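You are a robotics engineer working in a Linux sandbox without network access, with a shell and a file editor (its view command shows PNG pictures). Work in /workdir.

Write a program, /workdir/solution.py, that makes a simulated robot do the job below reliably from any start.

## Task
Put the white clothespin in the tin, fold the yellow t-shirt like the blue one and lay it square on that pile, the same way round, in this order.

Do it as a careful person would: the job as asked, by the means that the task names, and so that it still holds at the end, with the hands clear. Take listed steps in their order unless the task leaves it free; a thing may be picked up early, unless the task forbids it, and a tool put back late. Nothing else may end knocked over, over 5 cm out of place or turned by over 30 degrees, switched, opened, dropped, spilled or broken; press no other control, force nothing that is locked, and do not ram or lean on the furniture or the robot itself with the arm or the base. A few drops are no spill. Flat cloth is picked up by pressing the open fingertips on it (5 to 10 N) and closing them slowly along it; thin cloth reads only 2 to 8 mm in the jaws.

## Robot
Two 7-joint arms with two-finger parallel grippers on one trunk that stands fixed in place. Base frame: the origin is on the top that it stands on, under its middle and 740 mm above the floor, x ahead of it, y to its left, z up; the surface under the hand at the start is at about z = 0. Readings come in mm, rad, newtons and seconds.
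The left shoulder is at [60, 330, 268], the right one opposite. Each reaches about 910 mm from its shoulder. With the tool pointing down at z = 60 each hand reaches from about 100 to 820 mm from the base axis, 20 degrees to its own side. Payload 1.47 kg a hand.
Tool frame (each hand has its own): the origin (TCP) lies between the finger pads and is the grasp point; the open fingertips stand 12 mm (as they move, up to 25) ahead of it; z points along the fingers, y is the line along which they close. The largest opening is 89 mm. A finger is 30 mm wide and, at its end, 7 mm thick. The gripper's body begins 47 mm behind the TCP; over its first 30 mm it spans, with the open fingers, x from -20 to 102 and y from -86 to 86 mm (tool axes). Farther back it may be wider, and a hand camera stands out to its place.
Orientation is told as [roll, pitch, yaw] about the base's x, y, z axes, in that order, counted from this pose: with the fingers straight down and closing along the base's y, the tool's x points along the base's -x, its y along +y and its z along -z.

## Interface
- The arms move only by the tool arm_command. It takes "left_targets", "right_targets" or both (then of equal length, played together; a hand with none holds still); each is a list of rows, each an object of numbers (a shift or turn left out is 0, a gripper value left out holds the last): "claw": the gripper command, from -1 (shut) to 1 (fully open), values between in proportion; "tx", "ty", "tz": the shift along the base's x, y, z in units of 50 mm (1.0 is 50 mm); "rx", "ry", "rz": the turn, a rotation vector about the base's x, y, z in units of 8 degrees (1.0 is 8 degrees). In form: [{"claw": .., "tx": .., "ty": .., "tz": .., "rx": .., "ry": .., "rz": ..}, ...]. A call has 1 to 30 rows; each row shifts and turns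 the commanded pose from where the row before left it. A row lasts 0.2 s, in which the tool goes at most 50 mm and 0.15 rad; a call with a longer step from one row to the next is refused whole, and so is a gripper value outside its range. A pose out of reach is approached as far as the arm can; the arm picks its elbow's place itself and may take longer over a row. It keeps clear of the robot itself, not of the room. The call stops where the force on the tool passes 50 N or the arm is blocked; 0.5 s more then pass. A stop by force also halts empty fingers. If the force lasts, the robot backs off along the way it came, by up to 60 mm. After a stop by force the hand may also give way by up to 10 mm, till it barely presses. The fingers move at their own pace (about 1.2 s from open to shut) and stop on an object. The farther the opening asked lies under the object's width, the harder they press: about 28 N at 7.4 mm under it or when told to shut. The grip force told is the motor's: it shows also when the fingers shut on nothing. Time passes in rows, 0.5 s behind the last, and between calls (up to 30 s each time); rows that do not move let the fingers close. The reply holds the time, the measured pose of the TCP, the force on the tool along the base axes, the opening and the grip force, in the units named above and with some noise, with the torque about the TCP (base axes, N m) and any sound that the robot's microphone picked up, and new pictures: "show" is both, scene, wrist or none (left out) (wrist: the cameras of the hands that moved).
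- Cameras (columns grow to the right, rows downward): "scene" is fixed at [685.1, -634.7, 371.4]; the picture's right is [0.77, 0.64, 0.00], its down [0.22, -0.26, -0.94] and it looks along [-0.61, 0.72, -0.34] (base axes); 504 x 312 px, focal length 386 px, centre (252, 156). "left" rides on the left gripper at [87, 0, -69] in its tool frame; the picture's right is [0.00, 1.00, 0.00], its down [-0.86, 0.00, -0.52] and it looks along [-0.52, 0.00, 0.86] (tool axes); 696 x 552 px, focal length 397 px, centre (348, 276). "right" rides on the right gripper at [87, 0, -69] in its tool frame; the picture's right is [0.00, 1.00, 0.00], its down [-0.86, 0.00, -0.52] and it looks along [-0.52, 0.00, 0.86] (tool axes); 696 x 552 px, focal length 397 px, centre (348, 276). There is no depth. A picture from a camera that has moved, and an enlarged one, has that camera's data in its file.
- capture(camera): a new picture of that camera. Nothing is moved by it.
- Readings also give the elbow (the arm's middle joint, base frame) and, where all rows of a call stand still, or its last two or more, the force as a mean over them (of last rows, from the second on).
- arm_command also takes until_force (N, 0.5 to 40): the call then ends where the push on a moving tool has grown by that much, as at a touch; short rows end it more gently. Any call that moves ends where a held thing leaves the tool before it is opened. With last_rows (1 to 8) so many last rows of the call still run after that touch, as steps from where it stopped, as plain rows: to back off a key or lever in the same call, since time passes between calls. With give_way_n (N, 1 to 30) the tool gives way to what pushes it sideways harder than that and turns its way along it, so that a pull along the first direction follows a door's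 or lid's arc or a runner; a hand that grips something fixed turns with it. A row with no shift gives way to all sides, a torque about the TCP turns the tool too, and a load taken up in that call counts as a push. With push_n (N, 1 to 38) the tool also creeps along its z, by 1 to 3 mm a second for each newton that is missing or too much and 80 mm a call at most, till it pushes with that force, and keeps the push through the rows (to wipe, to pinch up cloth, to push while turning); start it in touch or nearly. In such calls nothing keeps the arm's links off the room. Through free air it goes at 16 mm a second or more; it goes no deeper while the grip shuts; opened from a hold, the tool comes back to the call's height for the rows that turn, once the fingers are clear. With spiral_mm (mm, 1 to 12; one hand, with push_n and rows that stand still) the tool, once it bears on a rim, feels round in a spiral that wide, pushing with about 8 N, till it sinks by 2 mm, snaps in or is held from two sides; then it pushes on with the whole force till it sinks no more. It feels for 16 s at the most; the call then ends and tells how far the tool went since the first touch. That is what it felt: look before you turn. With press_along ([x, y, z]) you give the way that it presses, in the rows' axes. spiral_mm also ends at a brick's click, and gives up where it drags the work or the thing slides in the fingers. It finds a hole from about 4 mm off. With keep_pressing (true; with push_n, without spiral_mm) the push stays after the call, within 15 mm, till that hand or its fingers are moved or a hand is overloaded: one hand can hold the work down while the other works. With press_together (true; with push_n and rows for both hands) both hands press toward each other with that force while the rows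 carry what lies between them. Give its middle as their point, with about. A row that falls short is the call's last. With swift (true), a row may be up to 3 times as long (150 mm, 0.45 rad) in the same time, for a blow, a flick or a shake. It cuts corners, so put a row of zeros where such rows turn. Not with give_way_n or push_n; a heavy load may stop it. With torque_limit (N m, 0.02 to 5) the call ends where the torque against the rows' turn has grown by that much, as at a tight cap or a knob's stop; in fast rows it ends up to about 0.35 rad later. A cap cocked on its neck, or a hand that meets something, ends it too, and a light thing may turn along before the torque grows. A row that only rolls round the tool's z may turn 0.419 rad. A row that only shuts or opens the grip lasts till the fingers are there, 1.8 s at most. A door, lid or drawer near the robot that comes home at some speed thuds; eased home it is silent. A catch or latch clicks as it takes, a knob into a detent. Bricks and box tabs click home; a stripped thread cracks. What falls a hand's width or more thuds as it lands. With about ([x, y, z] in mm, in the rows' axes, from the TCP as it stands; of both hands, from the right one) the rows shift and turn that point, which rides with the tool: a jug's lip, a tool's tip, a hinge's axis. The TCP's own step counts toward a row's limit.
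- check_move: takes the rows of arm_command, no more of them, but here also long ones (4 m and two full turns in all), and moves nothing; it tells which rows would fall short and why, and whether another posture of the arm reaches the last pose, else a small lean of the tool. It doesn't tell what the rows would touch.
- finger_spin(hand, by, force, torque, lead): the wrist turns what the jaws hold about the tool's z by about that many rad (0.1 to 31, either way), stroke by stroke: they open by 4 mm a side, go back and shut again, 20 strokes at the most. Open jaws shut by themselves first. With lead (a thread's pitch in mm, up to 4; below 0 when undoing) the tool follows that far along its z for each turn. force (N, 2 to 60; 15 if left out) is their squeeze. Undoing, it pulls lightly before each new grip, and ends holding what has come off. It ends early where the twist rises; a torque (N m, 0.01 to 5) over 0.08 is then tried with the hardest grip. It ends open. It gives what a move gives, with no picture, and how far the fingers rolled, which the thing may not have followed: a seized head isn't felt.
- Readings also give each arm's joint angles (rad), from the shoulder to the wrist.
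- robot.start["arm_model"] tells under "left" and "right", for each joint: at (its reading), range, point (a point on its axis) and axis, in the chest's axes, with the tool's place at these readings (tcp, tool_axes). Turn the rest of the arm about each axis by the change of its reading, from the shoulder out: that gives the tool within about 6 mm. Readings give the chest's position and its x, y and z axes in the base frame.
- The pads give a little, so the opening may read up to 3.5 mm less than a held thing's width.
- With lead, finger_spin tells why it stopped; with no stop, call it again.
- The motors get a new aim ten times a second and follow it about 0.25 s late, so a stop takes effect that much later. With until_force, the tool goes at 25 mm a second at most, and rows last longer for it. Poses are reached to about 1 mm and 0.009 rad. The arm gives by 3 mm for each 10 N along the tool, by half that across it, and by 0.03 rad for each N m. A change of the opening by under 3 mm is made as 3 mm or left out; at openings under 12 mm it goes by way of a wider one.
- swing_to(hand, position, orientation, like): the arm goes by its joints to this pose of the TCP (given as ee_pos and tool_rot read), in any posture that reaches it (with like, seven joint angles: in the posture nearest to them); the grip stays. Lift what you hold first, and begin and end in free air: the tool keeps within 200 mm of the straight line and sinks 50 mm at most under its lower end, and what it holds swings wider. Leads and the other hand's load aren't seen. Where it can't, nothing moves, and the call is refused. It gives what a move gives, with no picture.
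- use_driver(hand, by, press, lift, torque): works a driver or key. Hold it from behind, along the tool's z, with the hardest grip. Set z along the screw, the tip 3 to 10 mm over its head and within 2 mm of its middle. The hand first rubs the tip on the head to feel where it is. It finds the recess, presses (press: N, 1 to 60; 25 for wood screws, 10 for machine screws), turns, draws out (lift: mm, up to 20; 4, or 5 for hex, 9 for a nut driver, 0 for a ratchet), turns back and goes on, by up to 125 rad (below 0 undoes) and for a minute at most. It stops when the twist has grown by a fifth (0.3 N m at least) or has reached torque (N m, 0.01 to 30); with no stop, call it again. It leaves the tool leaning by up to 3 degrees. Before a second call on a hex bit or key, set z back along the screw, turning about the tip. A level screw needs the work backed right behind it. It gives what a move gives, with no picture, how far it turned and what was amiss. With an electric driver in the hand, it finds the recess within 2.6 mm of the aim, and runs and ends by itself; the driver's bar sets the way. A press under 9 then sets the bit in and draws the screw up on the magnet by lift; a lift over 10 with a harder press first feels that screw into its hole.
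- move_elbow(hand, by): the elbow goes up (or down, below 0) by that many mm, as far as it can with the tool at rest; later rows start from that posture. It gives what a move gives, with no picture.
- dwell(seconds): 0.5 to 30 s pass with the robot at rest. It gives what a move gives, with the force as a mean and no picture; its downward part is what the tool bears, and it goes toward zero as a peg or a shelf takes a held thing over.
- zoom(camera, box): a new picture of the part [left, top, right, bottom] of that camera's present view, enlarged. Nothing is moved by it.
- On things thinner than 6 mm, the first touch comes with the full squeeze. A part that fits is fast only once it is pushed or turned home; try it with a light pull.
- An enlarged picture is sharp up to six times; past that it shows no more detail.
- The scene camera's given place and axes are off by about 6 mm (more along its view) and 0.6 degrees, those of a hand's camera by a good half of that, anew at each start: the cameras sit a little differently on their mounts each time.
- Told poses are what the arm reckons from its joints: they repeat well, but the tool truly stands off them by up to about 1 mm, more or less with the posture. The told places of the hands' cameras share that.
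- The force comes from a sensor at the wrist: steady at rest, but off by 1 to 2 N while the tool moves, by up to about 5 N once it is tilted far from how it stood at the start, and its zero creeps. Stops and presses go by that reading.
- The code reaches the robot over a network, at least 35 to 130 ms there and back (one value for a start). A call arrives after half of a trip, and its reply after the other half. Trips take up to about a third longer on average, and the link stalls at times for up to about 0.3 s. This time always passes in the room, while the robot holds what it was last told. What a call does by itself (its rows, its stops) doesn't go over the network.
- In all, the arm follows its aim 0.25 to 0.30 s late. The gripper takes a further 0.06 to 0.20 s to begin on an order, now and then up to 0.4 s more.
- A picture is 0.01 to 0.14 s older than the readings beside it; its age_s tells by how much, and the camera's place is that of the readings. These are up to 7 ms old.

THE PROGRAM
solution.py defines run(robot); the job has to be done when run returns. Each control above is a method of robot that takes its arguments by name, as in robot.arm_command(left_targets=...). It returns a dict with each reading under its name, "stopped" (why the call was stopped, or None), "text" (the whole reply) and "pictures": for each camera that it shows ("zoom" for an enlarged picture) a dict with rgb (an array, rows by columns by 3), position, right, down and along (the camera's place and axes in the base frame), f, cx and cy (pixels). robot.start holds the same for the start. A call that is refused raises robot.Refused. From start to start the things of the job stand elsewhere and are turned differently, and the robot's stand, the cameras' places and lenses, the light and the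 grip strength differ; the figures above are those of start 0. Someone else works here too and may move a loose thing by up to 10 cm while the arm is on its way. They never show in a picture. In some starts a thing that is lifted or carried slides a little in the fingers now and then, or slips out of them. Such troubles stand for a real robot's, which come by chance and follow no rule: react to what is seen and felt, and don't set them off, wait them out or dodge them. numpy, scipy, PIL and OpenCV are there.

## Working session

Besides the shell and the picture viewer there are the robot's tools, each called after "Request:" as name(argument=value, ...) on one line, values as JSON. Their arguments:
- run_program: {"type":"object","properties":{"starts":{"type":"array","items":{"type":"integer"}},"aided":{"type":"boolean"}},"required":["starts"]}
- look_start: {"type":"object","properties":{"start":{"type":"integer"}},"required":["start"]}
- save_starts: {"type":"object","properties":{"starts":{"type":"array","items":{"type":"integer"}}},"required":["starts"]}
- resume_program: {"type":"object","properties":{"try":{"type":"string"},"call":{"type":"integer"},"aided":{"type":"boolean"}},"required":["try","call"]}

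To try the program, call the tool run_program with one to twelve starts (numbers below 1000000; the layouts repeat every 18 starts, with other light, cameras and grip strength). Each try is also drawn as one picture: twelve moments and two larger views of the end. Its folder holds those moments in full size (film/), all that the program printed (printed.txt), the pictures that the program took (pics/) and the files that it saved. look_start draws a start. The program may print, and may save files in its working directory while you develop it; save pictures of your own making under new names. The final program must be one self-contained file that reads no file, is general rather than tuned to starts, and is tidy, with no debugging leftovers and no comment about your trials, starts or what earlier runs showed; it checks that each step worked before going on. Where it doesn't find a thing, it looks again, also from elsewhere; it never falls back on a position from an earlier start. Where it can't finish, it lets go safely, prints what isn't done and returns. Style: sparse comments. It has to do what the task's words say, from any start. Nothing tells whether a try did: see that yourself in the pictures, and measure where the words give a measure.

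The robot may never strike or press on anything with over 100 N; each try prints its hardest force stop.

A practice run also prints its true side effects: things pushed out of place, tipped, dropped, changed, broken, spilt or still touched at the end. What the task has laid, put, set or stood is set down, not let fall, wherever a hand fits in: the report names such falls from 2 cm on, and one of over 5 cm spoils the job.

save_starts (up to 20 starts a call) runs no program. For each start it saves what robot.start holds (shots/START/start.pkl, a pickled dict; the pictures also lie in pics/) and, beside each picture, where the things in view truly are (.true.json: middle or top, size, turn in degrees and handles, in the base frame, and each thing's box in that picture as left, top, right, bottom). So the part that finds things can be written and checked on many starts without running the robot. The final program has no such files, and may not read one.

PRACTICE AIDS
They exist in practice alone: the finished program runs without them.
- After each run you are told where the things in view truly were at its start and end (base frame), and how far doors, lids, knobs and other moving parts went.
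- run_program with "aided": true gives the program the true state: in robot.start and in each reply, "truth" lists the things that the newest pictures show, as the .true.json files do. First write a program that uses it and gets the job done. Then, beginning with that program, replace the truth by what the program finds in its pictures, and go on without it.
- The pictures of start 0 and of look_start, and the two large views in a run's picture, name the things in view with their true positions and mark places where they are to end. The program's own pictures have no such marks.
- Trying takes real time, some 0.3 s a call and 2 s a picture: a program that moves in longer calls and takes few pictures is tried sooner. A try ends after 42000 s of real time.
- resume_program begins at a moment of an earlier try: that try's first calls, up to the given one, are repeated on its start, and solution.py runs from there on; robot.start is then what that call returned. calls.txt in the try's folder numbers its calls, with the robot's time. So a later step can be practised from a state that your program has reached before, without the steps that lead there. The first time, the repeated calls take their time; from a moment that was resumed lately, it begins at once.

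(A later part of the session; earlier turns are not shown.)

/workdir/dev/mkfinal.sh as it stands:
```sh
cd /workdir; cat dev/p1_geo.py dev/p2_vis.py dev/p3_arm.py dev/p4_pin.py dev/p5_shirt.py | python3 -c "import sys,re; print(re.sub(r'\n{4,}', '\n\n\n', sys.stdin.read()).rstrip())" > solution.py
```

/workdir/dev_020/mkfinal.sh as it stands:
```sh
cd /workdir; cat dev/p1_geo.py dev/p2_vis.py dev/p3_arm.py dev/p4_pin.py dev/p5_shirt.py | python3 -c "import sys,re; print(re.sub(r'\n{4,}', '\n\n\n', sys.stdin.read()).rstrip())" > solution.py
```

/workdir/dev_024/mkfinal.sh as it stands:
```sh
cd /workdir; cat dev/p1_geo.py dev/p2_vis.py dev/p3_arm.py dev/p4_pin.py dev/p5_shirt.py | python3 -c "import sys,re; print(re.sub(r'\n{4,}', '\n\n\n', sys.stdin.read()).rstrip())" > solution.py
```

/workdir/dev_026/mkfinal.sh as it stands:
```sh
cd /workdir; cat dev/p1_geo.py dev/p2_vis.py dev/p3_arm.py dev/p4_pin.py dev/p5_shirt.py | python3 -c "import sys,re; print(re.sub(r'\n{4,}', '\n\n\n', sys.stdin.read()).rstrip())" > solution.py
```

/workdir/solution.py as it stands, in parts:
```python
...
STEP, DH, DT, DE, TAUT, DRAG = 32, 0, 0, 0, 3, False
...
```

Request:
resume_program(try="041_start429", call=66)

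```text
start 429: the program ran to its end; ended at 151 s after 15 calls; force stops 0; side effects: none; picture: runs/050_start429/film.png
truly, at the start (base frame, mm): white clothespin middle [235.0, -2.0, 8.0], turned -25.0 degrees; tin top [174.0, 594.0, 4.0], turned -95.0 degrees; yellow t-shirt middle [416.0, 261.0, 2.0], its own corners (two of the hem, then the upper outer ends) [[166.0, 398.0, 2.0], [207.0, 67.0, 2.0], [561.0, 24.0, 3.0], [500.0, 525.0, 3.0]], the middle of its top edge [618.0, 285.0, 2.0], 100% lying open; folded blue t-shirt middle [463.0, 655.0, 31.0], turned -99.0 degrees; spout cup middle [235.0, -78.0, 14.0], turned -90.0 degrees; drinking disc middle [375.0, -143.0, 11.0], turned -90.0 degrees; pink clothespin middle [201.0, 602.0, 12.0], turned -92.0 degrees; folded green t-shirt middle [461.0, 653.0, 10.0], turned -102.0 degrees; red tin middle [174.0, 594.0, 18.0], turned -95.0 degrees; pump cover middle [220.0, -152.0, 15.0], turned -90.0 degrees; pump motor middle [225.0, -215.0, 11.0], turned -90.0 degrees
truly, at the end (base frame, mm): white clothespin middle [166.0, 595.0, 12.0], turned 84.0 degrees; tin top [174.0, 594.0, 4.0], turned -95.0 degrees; yellow t-shirt middle [463.0, 150.0, 12.0], its own corners (two of the hem, then the upper outer ends) [[556.0, 188.0, 10.0], [568.0, 145.0, 9.0], [512.0, 159.0, 10.0], [490.0, 205.0, 9.0]], the middle of its top edge [570.0, 166.0, 8.0], 26% lying open; fountain bowl middle [310.0, -350.0, 30.0], turned -90.0 degrees; fountain leaflet middle [604.0, -400.0, 133.0], turned -90.0 degrees; filter holder middle [375.0, -560.0, 11.0], turned -65.0 degrees; foam sleeve middle [225.0, -563.0, 13.0], turned -90.0 degrees; pump motor middle [225.0, -215.0, 11.0], turned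 -90.0 degrees; drinking disc middle [375.0, -143.0, 11.0], turned -90.0 degrees; pump cover middle [220.0, -152.0, 15.0], turned -90.0 degrees; spout cup middle [235.0, -78.0, 14.0], turned -90.0 degrees; charcoal cartridge middle [225.0, -642.0, 8.0], turned -90.0 degrees
{} | strip [161, 165, 164] | packet [166, 178, 186] max 190 len 226
```

Request:
resume_program(try="041_start426", call=76)

```text
start 426: the program ran to its end; ended at 173 s after 15 calls; force stops 0; side effects: none; picture: runs/051_start426/film.png
truly, at the start (base frame, mm): white clothespin middle [242.0, -372.0, 8.0], turned 173.0 degrees; yellow t-shirt middle [416.0, -89.0, 2.0], its own corners (two of the hem, then the upper outer ends) [[166.0, 48.0, 2.0], [207.0, -283.0, 2.0], [561.0, -326.0, 3.0], [499.0, 175.0, 3.0]], the middle of its top edge [617.0, -65.0, 2.0], 100% lying open; fountain bowl middle [310.0, -700.0, 30.0], turned -90.0 degrees; pump motor middle [225.0, -565.0, 11.0], turned -90.0 degrees; folded blue t-shirt middle [509.0, 299.0, 31.0], turned -82.0 degrees; foam sleeve middle [225.0, -913.0, 13.0], turned -90.0 degrees; pump cover middle [220.0, -502.0, 15.0], turned -90.0 degrees; red tin middle [278.0, 208.0, 18.0], turned -66.0 degrees; folded green t-shirt middle [509.0, 308.0, 10.0], turned -84.0 degrees; charcoal cartridge middle [225.0, -992.0, 8.0], turned -90.0 degrees; spout cup middle [235.0, -428.0, 14.0], turned -90.0 degrees; filter holder middle [375.0, -910.0, 11.0], turned -65.0 degrees; drinking disc middle [375.0, -493.0, 11.0], turned -90.0 degrees
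truly, at the end (base frame, mm): white clothespin middle [270.0, 204.0, 12.0], turned -66.0 degrees; tin top [278.0, 208.0, 4.0], turned -66.0 degrees; yellow t-shirt middle [430.0, -6.0, 13.0], its own corners (two of the hem, then the upper outer ends) [[519.0, 48.0, 2.0], [530.0, -15.0, 7.0], [475.0, -12.0, 8.0], [471.0, 21.0, 30.0]], the middle of its top edge [541.0, 4.0, 2.0], 28% lying open; spout cup middle [235.0, -428.0, 14.0], turned -90.0 degrees; drinking disc middle [375.0, -493.0, 11.0], turned -90.0 degrees; pump cover middle [220.0, -502.0, 15.0], turned -90.0 degrees; pump motor middle [225.0, -565.0, 11.0], turned -90.0 degrees; red tin middle [278.0, 208.0, 18.0], turned -66.0 degrees; pink clothespin middle [297.0, 228.0, 12.0], turned -63.0 degrees; fountain bowl middle [310.0, -700.0, 30.0], turned -90.0 degrees; folded blue t-shirt middle [509.0, 299.0, 31.0], turned -82.0 degrees
{} | strip [166, 164, 165] | packet [170, 189, 201] max 202 len 231
```

Request:
resume_program(try="040_start402", call=77)

```text
start 402: the program ran to its end; ended at 166 s after 15 calls; force stops 0; side effects: none; picture: runs/052_start402/film.png
truly, at the start (base frame, mm): white clothespin middle [116.0, -228.0, 8.0], turned 18.0 degrees; yellow t-shirt middle [416.0, -39.0, 2.0], its own corners (two of the hem, then the upper outer ends) [[166.0, 98.0, 2.0], [206.0, -233.0, 2.0], [561.0, -276.0, 3.0], [499.0, 225.0, 3.0]], the middle of its top edge [617.0, -15.0, 2.0], 100% lying open; folded blue t-shirt middle [474.0, 380.0, 31.0], turned -88.0 degrees; folded green t-shirt middle [473.0, 384.0, 10.0], turned -91.0 degrees; spout cup middle [235.0, -378.0, 14.0], turned -90.0 degrees; drinking disc middle [375.0, -443.0, 11.0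], turned -90.0 degrees; red tin middle [234.0, 327.0, 18.0], turned -57.0 degrees; pump cover middle [220.0, -452.0, 15.0], turned -90.0 degrees
truly, at the end (base frame, mm): white clothespin middle [229.0, 321.0, 12.0], turned -57.0 degrees; tin top [234.0, 327.0, 4.0], turned -57.0 degrees; yellow t-shirt middle [439.0, -6.0, 13.0], its own corners (two of the hem, then the upper outer ends) [[532.0, 43.0, 13.0], [551.0, -6.0, 7.0], [474.0, -26.0, 9.0], [448.0, 34.0, 29.0]], the middle of its top edge [549.0, -6.0, 10.0], 26% lying open; drinking disc middle [375.0, -443.0, 11.0], turned -90.0 degrees; spout cup middle [235.0, -378.0, 14.0], turned -90.0 degrees; pump cover middle [220.0, -452.0, 15.0], turned -90.0 degrees; pump motor middle [225.0, -515.0, 11.0], turned -90.0 degrees; fountain bowl middle [310.0, -650.0, 30.0], turned -90.0 degrees
{} | strip [158, 156, 157] | packet [162, 178, 190] max 193 len 227
```

```bash
cd /workdir && echo '[{"STEP":90},{"TAUT":-10},{"CROSS_BITE":84},{"HANDS_APART":80,"HANDS_LEAN":0.22,"CROSS_INSET":42},{"TAUT":14}]' > dev/queue.json
```

```text
(no output)
```

Request:
resume_program(try="041_start426", call=76)

```text
start 426: the program ran to its end; ended at 169 s after 15 calls; force stops 0; side effects: none; picture: runs/053_start426/film.png
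truly, at the start (base frame, mm): white clothespin middle [242.0, -372.0, 8.0], turned 173.0 degrees; yellow t-shirt middle [416.0, -89.0, 2.0], its own corners (two of the hem, then the upper outer ends) [[166.0, 48.0, 2.0], [207.0, -283.0, 2.0], [561.0, -326.0, 3.0], [499.0, 175.0, 3.0]], the middle of its top edge [617.0, -65.0, 2.0], 100% lying open; fountain bowl middle [310.0, -700.0, 30.0], turned -90.0 degrees; pump motor middle [225.0, -565.0, 11.0], turned -90.0 degrees; folded blue t-shirt middle [509.0, 299.0, 31.0], turned -82.0 degrees; foam sleeve middle [225.0, -913.0, 13.0], turned -90.0 degrees; pump cover middle [220.0, -502.0, 15.0], turned -90.0 degrees; red tin middle [278.0, 208.0, 18.0], turned -66.0 degrees; folded green t-shirt middle [509.0, 308.0, 10.0], turned -84.0 degrees; charcoal cartridge middle [225.0, -992.0, 8.0], turned -90.0 degrees; spout cup middle [235.0, -428.0, 14.0], turned -90.0 degrees; filter holder middle [375.0, -910.0, 11.0], turned -65.0 degrees; drinking disc middle [375.0, -493.0, 11.0], turned -90.0 degrees
truly, at the end (base frame, mm): white clothespin middle [270.0, 204.0, 12.0], turned -66.0 degrees; tin top [278.0, 208.0, 4.0], turned -66.0 degrees; yellow t-shirt middle [433.0, -7.0, 12.0], its own corners (two of the hem, then the upper outer ends) [[524.0, 40.0, 12.0], [534.0, -9.0, 9.0], [479.0, -18.0, 15.0], [476.0, 19.0, 19.0]], the middle of its top edge [543.0, -3.0, 6.0], 26% lying open; spout cup middle [235.0, -428.0, 14.0], turned -90.0 degrees; drinking disc middle [375.0, -493.0, 11.0], turned -90.0 degrees; pump cover middle [220.0, -502.0, 15.0], turned -90.0 degrees; pump motor middle [225.0, -565.0, 11.0], turned -90.0 degrees; red tin middle [278.0, 208.0, 18.0], turned -66.0 degrees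; pink clothespin middle [297.0, 228.0, 12.0], turned -63.0 degrees; fountain bowl middle [310.0, -700.0, 30.0], turned -90.0 degrees; folded blue t-shirt middle [509.0, 299.0, 31.0], turned -82.0 degrees
{"STEP": 90} | strip [169, 166, 168] | packet [169, 181, 194] max 197 len 230
```

Request:
resume_program(try="041_start426", call=76)

```text
start 426: the program ran to its end; ended at 173 s after 15 calls; force stops 0; side effects: none; picture: runs/054_start426/film.png
truly, at the start (base frame, mm): white clothespin middle [242.0, -372.0, 8.0], turned 173.0 degrees; yellow t-shirt middle [416.0, -89.0, 2.0], its own corners (two of the hem, then the upper outer ends) [[166.0, 48.0, 2.0], [207.0, -283.0, 2.0], [561.0, -326.0, 3.0], [499.0, 175.0, 3.0]], the middle of its top edge [617.0, -65.0, 2.0], 100% lying open; fountain bowl middle [310.0, -700.0, 30.0], turned -90.0 degrees; pump motor middle [225.0, -565.0, 11.0], turned -90.0 degrees; folded blue t-shirt middle [509.0, 299.0, 31.0], turned -82.0 degrees; foam sleeve middle [225.0, -913.0, 13.0], turned -90.0 degrees; pump cover middle [220.0, -502.0, 15.0], turned -90.0 degrees; red tin middle [278.0, 208.0, 18.0], turned -66.0 degrees; folded green t-shirt middle [509.0, 308.0, 10.0], turned -84.0 degrees; charcoal cartridge middle [225.0, -992.0, 8.0], turned -90.0 degrees; spout cup middle [235.0, -428.0, 14.0], turned -90.0 degrees; filter holder middle [375.0, -910.0, 11.0], turned -65.0 degrees; drinking disc middle [375.0, -493.0, 11.0], turned -90.0 degrees
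truly, at the end (base frame, mm): white clothespin middle [270.0, 204.0, 12.0], turned -66.0 degrees; tin top [278.0, 208.0, 4.0], turned -66.0 degrees; yellow t-shirt middle [424.0, -6.0, 13.0], its own corners (two of the hem, then the upper outer ends) [[513.0, 46.0, 2.0], [519.0, 3.0, 10.0], [477.0, -13.0, 15.0], [469.0, 24.0, 18.0]], the middle of its top edge [536.0, 4.0, 2.0], 27% lying open; spout cup middle [235.0, -428.0, 14.0], turned -90.0 degrees; drinking disc middle [375.0, -493.0, 11.0], turned -90.0 degrees; pump cover middle [220.0, -502.0, 15.0], turned -90.0 degrees; pump motor middle [225.0, -565.0, 11.0], turned -90.0 degrees; red tin middle [278.0, 208.0, 18.0], turned -66.0 degrees; pink clothespin middle [297.0, 228.0, 12.0], turned -63.0 degrees; fountain bowl middle [310.0, -700.0, 30.0], turned -90.0 degrees; folded blue t-shirt middle [509.0, 299.0, 31.0], turned -82.0 degrees
{"TAUT": -10} | strip [169, 166, 168] | packet [163, 180, 196] max 200 len 230
```

Request:
resume_program(try="041_start426", call=76)

```text
start 426: the program ran to its end; ended at 173 s after 16 calls; force stops 0; side effects: none; picture: runs/055_start426/film.png
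truly, at the start (base frame, mm): white clothespin middle [242.0, -372.0, 8.0], turned 173.0 degrees; yellow t-shirt middle [416.0, -89.0, 2.0], its own corners (two of the hem, then the upper outer ends) [[166.0, 48.0, 2.0], [207.0, -283.0, 2.0], [561.0, -326.0, 3.0], [499.0, 175.0, 3.0]], the middle of its top edge [617.0, -65.0, 2.0], 100% lying open; fountain bowl middle [310.0, -700.0, 30.0], turned -90.0 degrees; pump motor middle [225.0, -565.0, 11.0], turned -90.0 degrees; folded blue t-shirt middle [509.0, 299.0, 31.0], turned -82.0 degrees; foam sleeve middle [225.0, -913.0, 13.0], turned -90.0 degrees; pump cover middle [220.0, -502.0, 15.0], turned -90.0 degrees; red tin middle [278.0, 208.0, 18.0], turned -66.0 degrees; folded green t-shirt middle [509.0, 308.0, 10.0], turned -84.0 degrees; charcoal cartridge middle [225.0, -992.0, 8.0], turned -90.0 degrees; spout cup middle [235.0, -428.0, 14.0], turned -90.0 degrees; filter holder middle [375.0, -910.0, 11.0], turned -65.0 degrees; drinking disc middle [375.0, -493.0, 11.0], turned -90.0 degrees
truly, at the end (base frame, mm): white clothespin middle [270.0, 204.0, 12.0], turned -66.0 degrees; tin top [278.0, 208.0, 4.0], turned -66.0 degrees; yellow t-shirt middle [428.0, -6.0, 13.0], its own corners (two of the hem, then the upper outer ends) [[515.0, 42.0, 3.0], [525.0, -7.0, 14.0], [483.0, -10.0, 8.0], [475.0, 16.0, 32.0]], the middle of its top edge [532.0, 8.0, 6.0], 27% lying open; spout cup middle [235.0, -428.0, 14.0], turned -90.0 degrees; drinking disc middle [375.0, -493.0, 11.0], turned -90.0 degrees; pump cover middle [220.0, -502.0, 15.0], turned -90.0 degrees; pump motor middle [225.0, -565.0, 11.0], turned -90.0 degrees; red tin middle [278.0, 208.0, 18.0], turned -66.0 degrees; pink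 clothespin middle [297.0, 228.0, 12.0], turned -63.0 degrees; fountain bowl middle [310.0, -700.0, 30.0], turned -90.0 degrees; folded blue t-shirt middle [509.0, 299.0, 31.0], turned -82.0 degrees
{"CROSS_BITE": 84} | strip [169, 166, 168] | packet [169, 190, 210] max 214 len 225
```

Request:
resume_program(try="041_start426", call=76)

```text
start 426: the program ran to its end; ended at 171 s after 14 calls; force stops 0; side effects: none; picture: runs/056_start426/film.png
truly, at the start (base frame, mm): white clothespin middle [242.0, -372.0, 8.0], turned 173.0 degrees; yellow t-shirt middle [416.0, -89.0, 2.0], its own corners (two of the hem, then the upper outer ends) [[166.0, 48.0, 2.0], [207.0, -283.0, 2.0], [561.0, -326.0, 3.0], [499.0, 175.0, 3.0]], the middle of its top edge [617.0, -65.0, 2.0], 100% lying open; fountain bowl middle [310.0, -700.0, 30.0], turned -90.0 degrees; pump motor middle [225.0, -565.0, 11.0], turned -90.0 degrees; folded blue t-shirt middle [509.0, 299.0, 31.0], turned -82.0 degrees; foam sleeve middle [225.0, -913.0, 13.0], turned -90.0 degrees; pump cover middle [220.0, -502.0, 15.0], turned -90.0 degrees; red tin middle [278.0, 208.0, 18.0], turned -66.0 degrees; folded green t-shirt middle [509.0, 308.0, 10.0], turned -84.0 degrees; charcoal cartridge middle [225.0, -992.0, 8.0], turned -90.0 degrees; spout cup middle [235.0, -428.0, 14.0], turned -90.0 degrees; filter holder middle [375.0, -910.0, 11.0], turned -65.0 degrees; drinking disc middle [375.0, -493.0, 11.0], turned -90.0 degrees
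truly, at the end (base frame, mm): white clothespin middle [270.0, 204.0, 12.0], turned -66.0 degrees; tin top [278.0, 208.0, 4.0], turned -66.0 degrees; yellow t-shirt middle [426.0, -8.0, 13.0], its own corners (two of the hem, then the upper outer ends) [[519.0, 77.0, 6.0], [534.0, -24.0, 5.0], [472.0, -23.0, 14.0], [462.0, 14.0, 15.0]], the middle of its top edge [538.0, -1.0, 2.0], 28% lying open; spout cup middle [235.0, -428.0, 14.0], turned -90.0 degrees; drinking disc middle [375.0, -493.0, 11.0], turned -90.0 degrees; pump cover middle [220.0, -502.0, 15.0], turned -90.0 degrees; pump motor middle [225.0, -565.0, 11.0], turned -90.0 degrees; red tin middle [278.0, 208.0, 18.0], turned -66.0 degrees; pink clothespin middle [297.0, 228.0, 12.0], turned -63.0 degrees; fountain bowl middle [310.0, -700.0, 30.0], turned -90.0 degrees; folded blue t-shirt middle [509.0, 299.0, 31.0], turned -82.0 degrees
{"HANDS_APART": 80, "HANDS_LEAN": 0.22, "CROSS_INSET": 42} | strip [169, 166, 168] | packet [160, 188, 204] max 206 len 232
```

Request:
resume_program(try="041_start426", call=76)

```text
start 426: the program ran to its end; ended at 172 s after 15 calls; force stops 0; side effects: none; picture: runs/057_start426/film.png
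truly, at the start (base frame, mm): white clothespin middle [242.0, -372.0, 8.0], turned 173.0 degrees; yellow t-shirt middle [416.0, -89.0, 2.0], its own corners (two of the hem, then the upper outer ends) [[166.0, 48.0, 2.0], [207.0, -283.0, 2.0], [561.0, -326.0, 3.0], [499.0, 175.0, 3.0]], the middle of its top edge [617.0, -65.0, 2.0], 100% lying open; fountain bowl middle [310.0, -700.0, 30.0], turned -90.0 degrees; pump motor middle [225.0, -565.0, 11.0], turned -90.0 degrees; folded blue t-shirt middle [509.0, 299.0, 31.0], turned -82.0 degrees; foam sleeve middle [225.0, -913.0, 13.0], turned -90.0 degrees; pump cover middle [220.0, -502.0, 15.0], turned -90.0 degrees; red tin middle [278.0, 208.0, 18.0], turned -66.0 degrees; folded green t-shirt middle [509.0, 308.0, 10.0], turned -84.0 degrees; charcoal cartridge middle [225.0, -992.0, 8.0], turned -90.0 degrees; spout cup middle [235.0, -428.0, 14.0], turned -90.0 degrees; filter holder middle [375.0, -910.0, 11.0], turned -65.0 degrees; drinking disc middle [375.0, -493.0, 11.0], turned -90.0 degrees
truly, at the end (base frame, mm): white clothespin middle [270.0, 204.0, 12.0], turned -66.0 degrees; tin top [278.0, 208.0, 4.0], turned -66.0 degrees; yellow t-shirt middle [430.0, -6.0, 13.0], its own corners (two of the hem, then the upper outer ends) [[523.0, 44.0, 2.0], [531.0, -13.0, 6.0], [473.0, -12.0, 8.0], [472.0, 25.0, 26.0]], the middle of its top edge [541.0, -1.0, 2.0], 28% lying open; spout cup middle [235.0, -428.0, 14.0], turned -90.0 degrees; drinking disc middle [375.0, -493.0, 11.0], turned -90.0 degrees; pump cover middle [220.0, -502.0, 15.0], turned -90.0 degrees; pump motor middle [225.0, -565.0, 11.0], turned -90.0 degrees; red tin middle [278.0, 208.0, 18.0], turned -66.0 degrees;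 pink clothespin middle [297.0, 228.0, 12.0], turned -63.0 degrees; fountain bowl middle [310.0, -700.0, 30.0], turned -90.0 degrees; folded blue t-shirt middle [509.0, 299.0, 31.0], turned -82.0 degrees
{"TAUT": 14} | strip [169, 166, 168] | packet [174, 185, 196] max 197 len 231
```

```bash
cd /workdir && echo '[{"STEP":90,"TAUT":14},{"STEP":90,"TAUT":14,"CROSS_BITE":58},{"TAUT":24},{"STEP":90,"TAUT":14},{"STEP":90,"TAUT":14,"CROSS_BITE":58},{"TAUT":14}]' > dev/queue.json
```

```text
(no output)
```

Request:
resume_program(try="041_start426", call=76)

```text
start 426: the program ran to its end; ended at 170 s after 15 calls; force stops 0; side effects: none; picture: runs/058_start426/film.png
truly, at the start (base frame, mm): white clothespin middle [242.0, -372.0, 8.0], turned 173.0 degrees; yellow t-shirt middle [416.0, -89.0, 2.0], its own corners (two of the hem, then the upper outer ends) [[166.0, 48.0, 2.0], [207.0, -283.0, 2.0], [561.0, -326.0, 3.0], [499.0, 175.0, 3.0]], the middle of its top edge [617.0, -65.0, 2.0], 100% lying open; fountain bowl middle [310.0, -700.0, 30.0], turned -90.0 degrees; pump motor middle [225.0, -565.0, 11.0], turned -90.0 degrees; folded blue t-shirt middle [509.0, 299.0, 31.0], turned -82.0 degrees; foam sleeve middle [225.0, -913.0, 13.0], turned -90.0 degrees; pump cover middle [220.0, -502.0, 15.0], turned -90.0 degrees; red tin middle [278.0, 208.0, 18.0], turned -66.0 degrees; folded green t-shirt middle [509.0, 308.0, 10.0], turned -84.0 degrees; charcoal cartridge middle [225.0, -992.0, 8.0], turned -90.0 degrees; spout cup middle [235.0, -428.0, 14.0], turned -90.0 degrees; filter holder middle [375.0, -910.0, 11.0], turned -65.0 degrees; drinking disc middle [375.0, -493.0, 11.0], turned -90.0 degrees
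truly, at the end (base frame, mm): white clothespin middle [270.0, 204.0, 12.0], turned -66.0 degrees; tin top [278.0, 208.0, 4.0], turned -66.0 degrees; yellow t-shirt middle [425.0, -7.0, 12.0], its own corners (two of the hem, then the upper outer ends) [[518.0, 50.0, 3.0], [529.0, -18.0, 7.0], [469.0, -19.0, 11.0], [467.0, 19.0, 18.0]], the middle of its top edge [538.0, -4.0, 2.0], 28% lying open; spout cup middle [235.0, -428.0, 14.0], turned -90.0 degrees; drinking disc middle [375.0, -493.0, 11.0], turned -90.0 degrees; pump cover middle [220.0, -502.0, 15.0], turned -90.0 degrees; pump motor middle [225.0, -565.0, 11.0], turned -90.0 degrees; red tin middle [278.0, 208.0, 18.0], turned -66.0 degrees; pink clothespin middle [297.0, 228.0, 12.0], turned -63.0 degrees; fountain bowl middle [310.0, -700.0, 30.0], turned -90.0 degrees; folded blue t-shirt middle [509.0, 299.0, 31.0], turned -82.0 degrees
{"STEP": 90, "TAUT": 14} | strip [169, 166, 168] | packet [173, 185, 201] max 205 len 232
```

Request:
resume_program(try="041_start426", call=76)

```text
start 426: the program ran to its end; ended at 169 s after 14 calls; force stops 0; side effects: none; picture: runs/059_start426/film.png
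truly, at the start (base frame, mm): white clothespin middle [242.0, -372.0, 8.0], turned 173.0 degrees; yellow t-shirt middle [416.0, -89.0, 2.0], its own corners (two of the hem, then the upper outer ends) [[166.0, 48.0, 2.0], [207.0, -283.0, 2.0], [561.0, -326.0, 3.0], [499.0, 175.0, 3.0]], the middle of its top edge [617.0, -65.0, 2.0], 100% lying open; fountain bowl middle [310.0, -700.0, 30.0], turned -90.0 degrees; pump motor middle [225.0, -565.0, 11.0], turned -90.0 degrees; folded blue t-shirt middle [509.0, 299.0, 31.0], turned -82.0 degrees; foam sleeve middle [225.0, -913.0, 13.0], turned -90.0 degrees; pump cover middle [220.0, -502.0, 15.0], turned -90.0 degrees; red tin middle [278.0, 208.0, 18.0], turned -66.0 degrees; folded green t-shirt middle [509.0, 308.0, 10.0], turned -84.0 degrees; charcoal cartridge middle [225.0, -992.0, 8.0], turned -90.0 degrees; spout cup middle [235.0, -428.0, 14.0], turned -90.0 degrees; filter holder middle [375.0, -910.0, 11.0], turned -65.0 degrees; drinking disc middle [375.0, -493.0, 11.0], turned -90.0 degrees
truly, at the end (base frame, mm): white clothespin middle [270.0, 204.0, 12.0], turned -66.0 degrees; tin top [278.0, 208.0, 4.0], turned -66.0 degrees; yellow t-shirt middle [427.0, -3.0, 13.0], its own corners (two of the hem, then the upper outer ends) [[519.0, 66.0, 8.0], [533.0, -12.0, 5.0], [468.0, -21.0, 12.0], [462.0, 19.0, 13.0]], the middle of its top edge [538.0, 13.0, 2.0], 28% lying open; spout cup middle [235.0, -428.0, 14.0], turned -90.0 degrees; drinking disc middle [375.0, -493.0, 11.0], turned -90.0 degrees; pump cover middle [220.0, -502.0, 15.0], turned -90.0 degrees; pump motor middle [225.0, -565.0, 11.0], turned -90.0 degrees; red tin middle [278.0, 208.0, 18.0], turned -66.0 degrees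; pink clothespin middle [297.0, 228.0, 12.0], turned -63.0 degrees; fountain bowl middle [310.0, -700.0, 30.0], turned -90.0 degrees; folded blue t-shirt middle [509.0, 299.0, 31.0], turned -82.0 degrees
{"STEP": 90, "TAUT": 14, "CROSS_BITE": 58} | strip [169, 166, 168] | packet [176, 184, 198] max 202 len 233
```

Request:
resume_program(try="041_start426", call=76)

```text
start 426: the program ran to its end; ended at 173 s after 15 calls; force stops 0; side effects: none; picture: runs/060_start426/film.png
truly, at the start (base frame, mm): white clothespin middle [242.0, -372.0, 8.0], turned 173.0 degrees; yellow t-shirt middle [416.0, -89.0, 2.0], its own corners (two of the hem, then the upper outer ends) [[166.0, 48.0, 2.0], [207.0, -283.0, 2.0], [561.0, -326.0, 3.0], [499.0, 175.0, 3.0]], the middle of its top edge [617.0, -65.0, 2.0], 100% lying open; fountain bowl middle [310.0, -700.0, 30.0], turned -90.0 degrees; pump motor middle [225.0, -565.0, 11.0], turned -90.0 degrees; folded blue t-shirt middle [509.0, 299.0, 31.0], turned -82.0 degrees; foam sleeve middle [225.0, -913.0, 13.0], turned -90.0 degrees; pump cover middle [220.0, -502.0, 15.0], turned -90.0 degrees; red tin middle [278.0, 208.0, 18.0], turned -66.0 degrees; folded green t-shirt middle [509.0, 308.0, 10.0], turned -84.0 degrees; charcoal cartridge middle [225.0, -992.0, 8.0], turned -90.0 degrees; spout cup middle [235.0, -428.0, 14.0], turned -90.0 degrees; filter holder middle [375.0, -910.0, 11.0], turned -65.0 degrees; drinking disc middle [375.0, -493.0, 11.0], turned -90.0 degrees
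truly, at the end (base frame, mm): white clothespin middle [270.0, 204.0, 12.0], turned -66.0 degrees; tin top [278.0, 208.0, 4.0], turned -66.0 degrees; yellow t-shirt middle [409.0, -11.0, 13.0], its own corners (two of the hem, then the upper outer ends) [[499.0, 39.0, 17.0], [519.0, -16.0, 7.0], [451.0, -24.0, 9.0], [444.0, 7.0, 31.0]], the middle of its top edge [516.0, -14.0, 10.0], 27% lying open; spout cup middle [235.0, -428.0, 14.0], turned -90.0 degrees; drinking disc middle [375.0, -493.0, 11.0], turned -90.0 degrees; pump cover middle [220.0, -502.0, 15.0], turned -90.0 degrees; pump motor middle [225.0, -565.0, 11.0], turned -90.0 degrees; red tin middle [278.0, 208.0, 18.0], turned -66.0 degrees; pink clothespin middle [297.0, 228.0, 12.0], turned -63.0 degrees; fountain bowl middle [310.0, -700.0, 30.0], turned -90.0 degrees; folded blue t-shirt middle [509.0, 299.0, 31.0], turned -82.0 degrees
{"TAUT": 24} | strip [169, 166, 168] | packet [177, 195, 213] max 215 len 225
```

Request:
resume_program(try="040_start402", call=77)

```text
start 402: the program ran to its end; ended at 165 s after 15 calls; force stops 0; side effects: none; picture: runs/061_start402/film.png
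truly, at the start (base frame, mm): white clothespin middle [116.0, -228.0, 8.0], turned 18.0 degrees; yellow t-shirt middle [416.0, -39.0, 2.0], its own corners (two of the hem, then the upper outer ends) [[166.0, 98.0, 2.0], [206.0, -233.0, 2.0], [561.0, -276.0, 3.0], [499.0, 225.0, 3.0]], the middle of its top edge [617.0, -15.0, 2.0], 100% lying open; folded blue t-shirt middle [474.0, 380.0, 31.0], turned -88.0 degrees; folded green t-shirt middle [473.0, 384.0, 10.0], turned -91.0 degrees; spout cup middle [235.0, -378.0, 14.0], turned -90.0 degrees; drinking disc middle [375.0, -443.0, 11.0], turned -90.0 degrees; red tin middle [234.0, 327.0, 18.0], turned -57.0 degrees; pump cover middle [220.0, -452.0, 15.0], turned -90.0 degrees
truly, at the end (base frame, mm): white clothespin middle [229.0, 321.0, 12.0], turned -57.0 degrees; tin top [234.0, 327.0, 4.0], turned -57.0 degrees; yellow t-shirt middle [430.0, -5.0, 13.0], its own corners (two of the hem, then the upper outer ends) [[527.0, 57.0, 13.0], [540.0, -11.0, 7.0], [468.0, -29.0, 9.0], [441.0, 37.0, 26.0]], the middle of its top edge [539.0, 0.0, 7.0], 26% lying open; drinking disc middle [375.0, -443.0, 11.0], turned -90.0 degrees; spout cup middle [235.0, -378.0, 14.0], turned -90.0 degrees; pump cover middle [220.0, -452.0, 15.0], turned -90.0 degrees; pump motor middle [225.0, -515.0, 11.0], turned -90.0 degrees; fountain bowl middle [310.0, -650.0, 30.0], turned -90.0 degrees
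{"STEP": 90, "TAUT": 14} | strip [153, 155, 157] | packet [164, 177, 186] max 189 len 225
```

Request:
resume_program(try="040_start402", call=77)

```text
start 402: the program ran to its end; ended at 163 s after 15 calls; force stops 0; side effects: none; picture: runs/062_start402/film.png
truly, at the start (base frame, mm): white clothespin middle [116.0, -228.0, 8.0], turned 18.0 degrees; yellow t-shirt middle [416.0, -39.0, 2.0], its own corners (two of the hem, then the upper outer ends) [[166.0, 98.0, 2.0], [206.0, -233.0, 2.0], [561.0, -276.0, 3.0], [499.0, 225.0, 3.0]], the middle of its top edge [617.0, -15.0, 2.0], 100% lying open; folded blue t-shirt middle [474.0, 380.0, 31.0], turned -88.0 degrees; folded green t-shirt middle [473.0, 384.0, 10.0], turned -91.0 degrees; spout cup middle [235.0, -378.0, 14.0], turned -90.0 degrees; drinking disc middle [375.0, -443.0, 11.0], turned -90.0 degrees; red tin middle [234.0, 327.0, 18.0], turned -57.0 degrees; pump cover middle [220.0, -452.0, 15.0], turned -90.0 degrees
truly, at the end (base frame, mm): white clothespin middle [229.0, 321.0, 12.0], turned -57.0 degrees; tin top [234.0, 327.0, 4.0], turned -57.0 degrees; yellow t-shirt middle [438.0, -6.0, 13.0], its own corners (two of the hem, then the upper outer ends) [[524.0, 97.0, 9.0], [545.0, -17.0, 5.0], [474.0, -34.0, 9.0], [456.0, 30.0, 25.0]], the middle of its top edge [548.0, -8.0, 4.0], 28% lying open; drinking disc middle [375.0, -443.0, 11.0], turned -90.0 degrees; spout cup middle [235.0, -378.0, 14.0], turned -90.0 degrees; pump cover middle [220.0, -452.0, 15.0], turned -90.0 degrees; pump motor middle [225.0, -515.0, 11.0], turned -90.0 degrees; fountain bowl middle [310.0, -650.0, 30.0], turned -90.0 degrees
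{"STEP": 90, "TAUT": 14, "CROSS_BITE": 58} | strip [153, 155, 157] | packet [166, 189, 206] max 211 len 226
```

Request:
resume_program(try="040_start402", call=77)

```text
start 402: the program ran to its end; ended at 166 s after 15 calls; force stops 0; side effects: none; picture: runs/063_start402/film.png
truly, at the start (base frame, mm): white clothespin middle [116.0, -228.0, 8.0], turned 18.0 degrees; yellow t-shirt middle [416.0, -39.0, 2.0], its own corners (two of the hem, then the upper outer ends) [[166.0, 98.0, 2.0], [206.0, -233.0, 2.0], [561.0, -276.0, 3.0], [499.0, 225.0, 3.0]], the middle of its top edge [617.0, -15.0, 2.0], 100% lying open; folded blue t-shirt middle [474.0, 380.0, 31.0], turned -88.0 degrees; folded green t-shirt middle [473.0, 384.0, 10.0], turned -91.0 degrees; spout cup middle [235.0, -378.0, 14.0], turned -90.0 degrees; drinking disc middle [375.0, -443.0, 11.0], turned -90.0 degrees; red tin middle [234.0, 327.0, 18.0], turned -57.0 degrees; pump cover middle [220.0, -452.0, 15.0], turned -90.0 degrees
truly, at the end (base frame, mm): white clothespin middle [229.0, 321.0, 12.0], turned -57.0 degrees; tin top [234.0, 327.0, 4.0], turned -57.0 degrees; yellow t-shirt middle [436.0, -9.0, 13.0], its own corners (two of the hem, then the upper outer ends) [[526.0, 33.0, 15.0], [545.0, -10.0, 6.0], [476.0, -19.0, 9.0], [445.0, 34.0, 25.0]], the middle of its top edge [544.0, -17.0, 10.0], 27% lying open; drinking disc middle [375.0, -443.0, 11.0], turned -90.0 degrees; spout cup middle [235.0, -378.0, 14.0], turned -90.0 degrees; pump cover middle [220.0, -452.0, 15.0], turned -90.0 degrees; pump motor middle [225.0, -515.0, 11.0], turned -90.0 degrees; fountain bowl middle [310.0, -650.0, 30.0], turned -90.0 degrees
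{"TAUT": 14} | strip [153, 155, 157] | packet [166, 185, 192] max 193 len 226
```

```bash
cd /workdir && sh dev/mkfinal.sh && diff solution.py dev/solution_040.py; cp solution.py dev/solution_064.py; python3 -m py_compile solution.py && grep -c "open(\|json\|DRAG =" solution.py
```

```text
757c757
< HEM_LEAD = 0.03  # the angle by which the under half trails when the shirt is drawn onto the pile
---
> HEM_LEAD = 0.04  # the angle by which the under half trails when the shirt is drawn onto the pile
0
```

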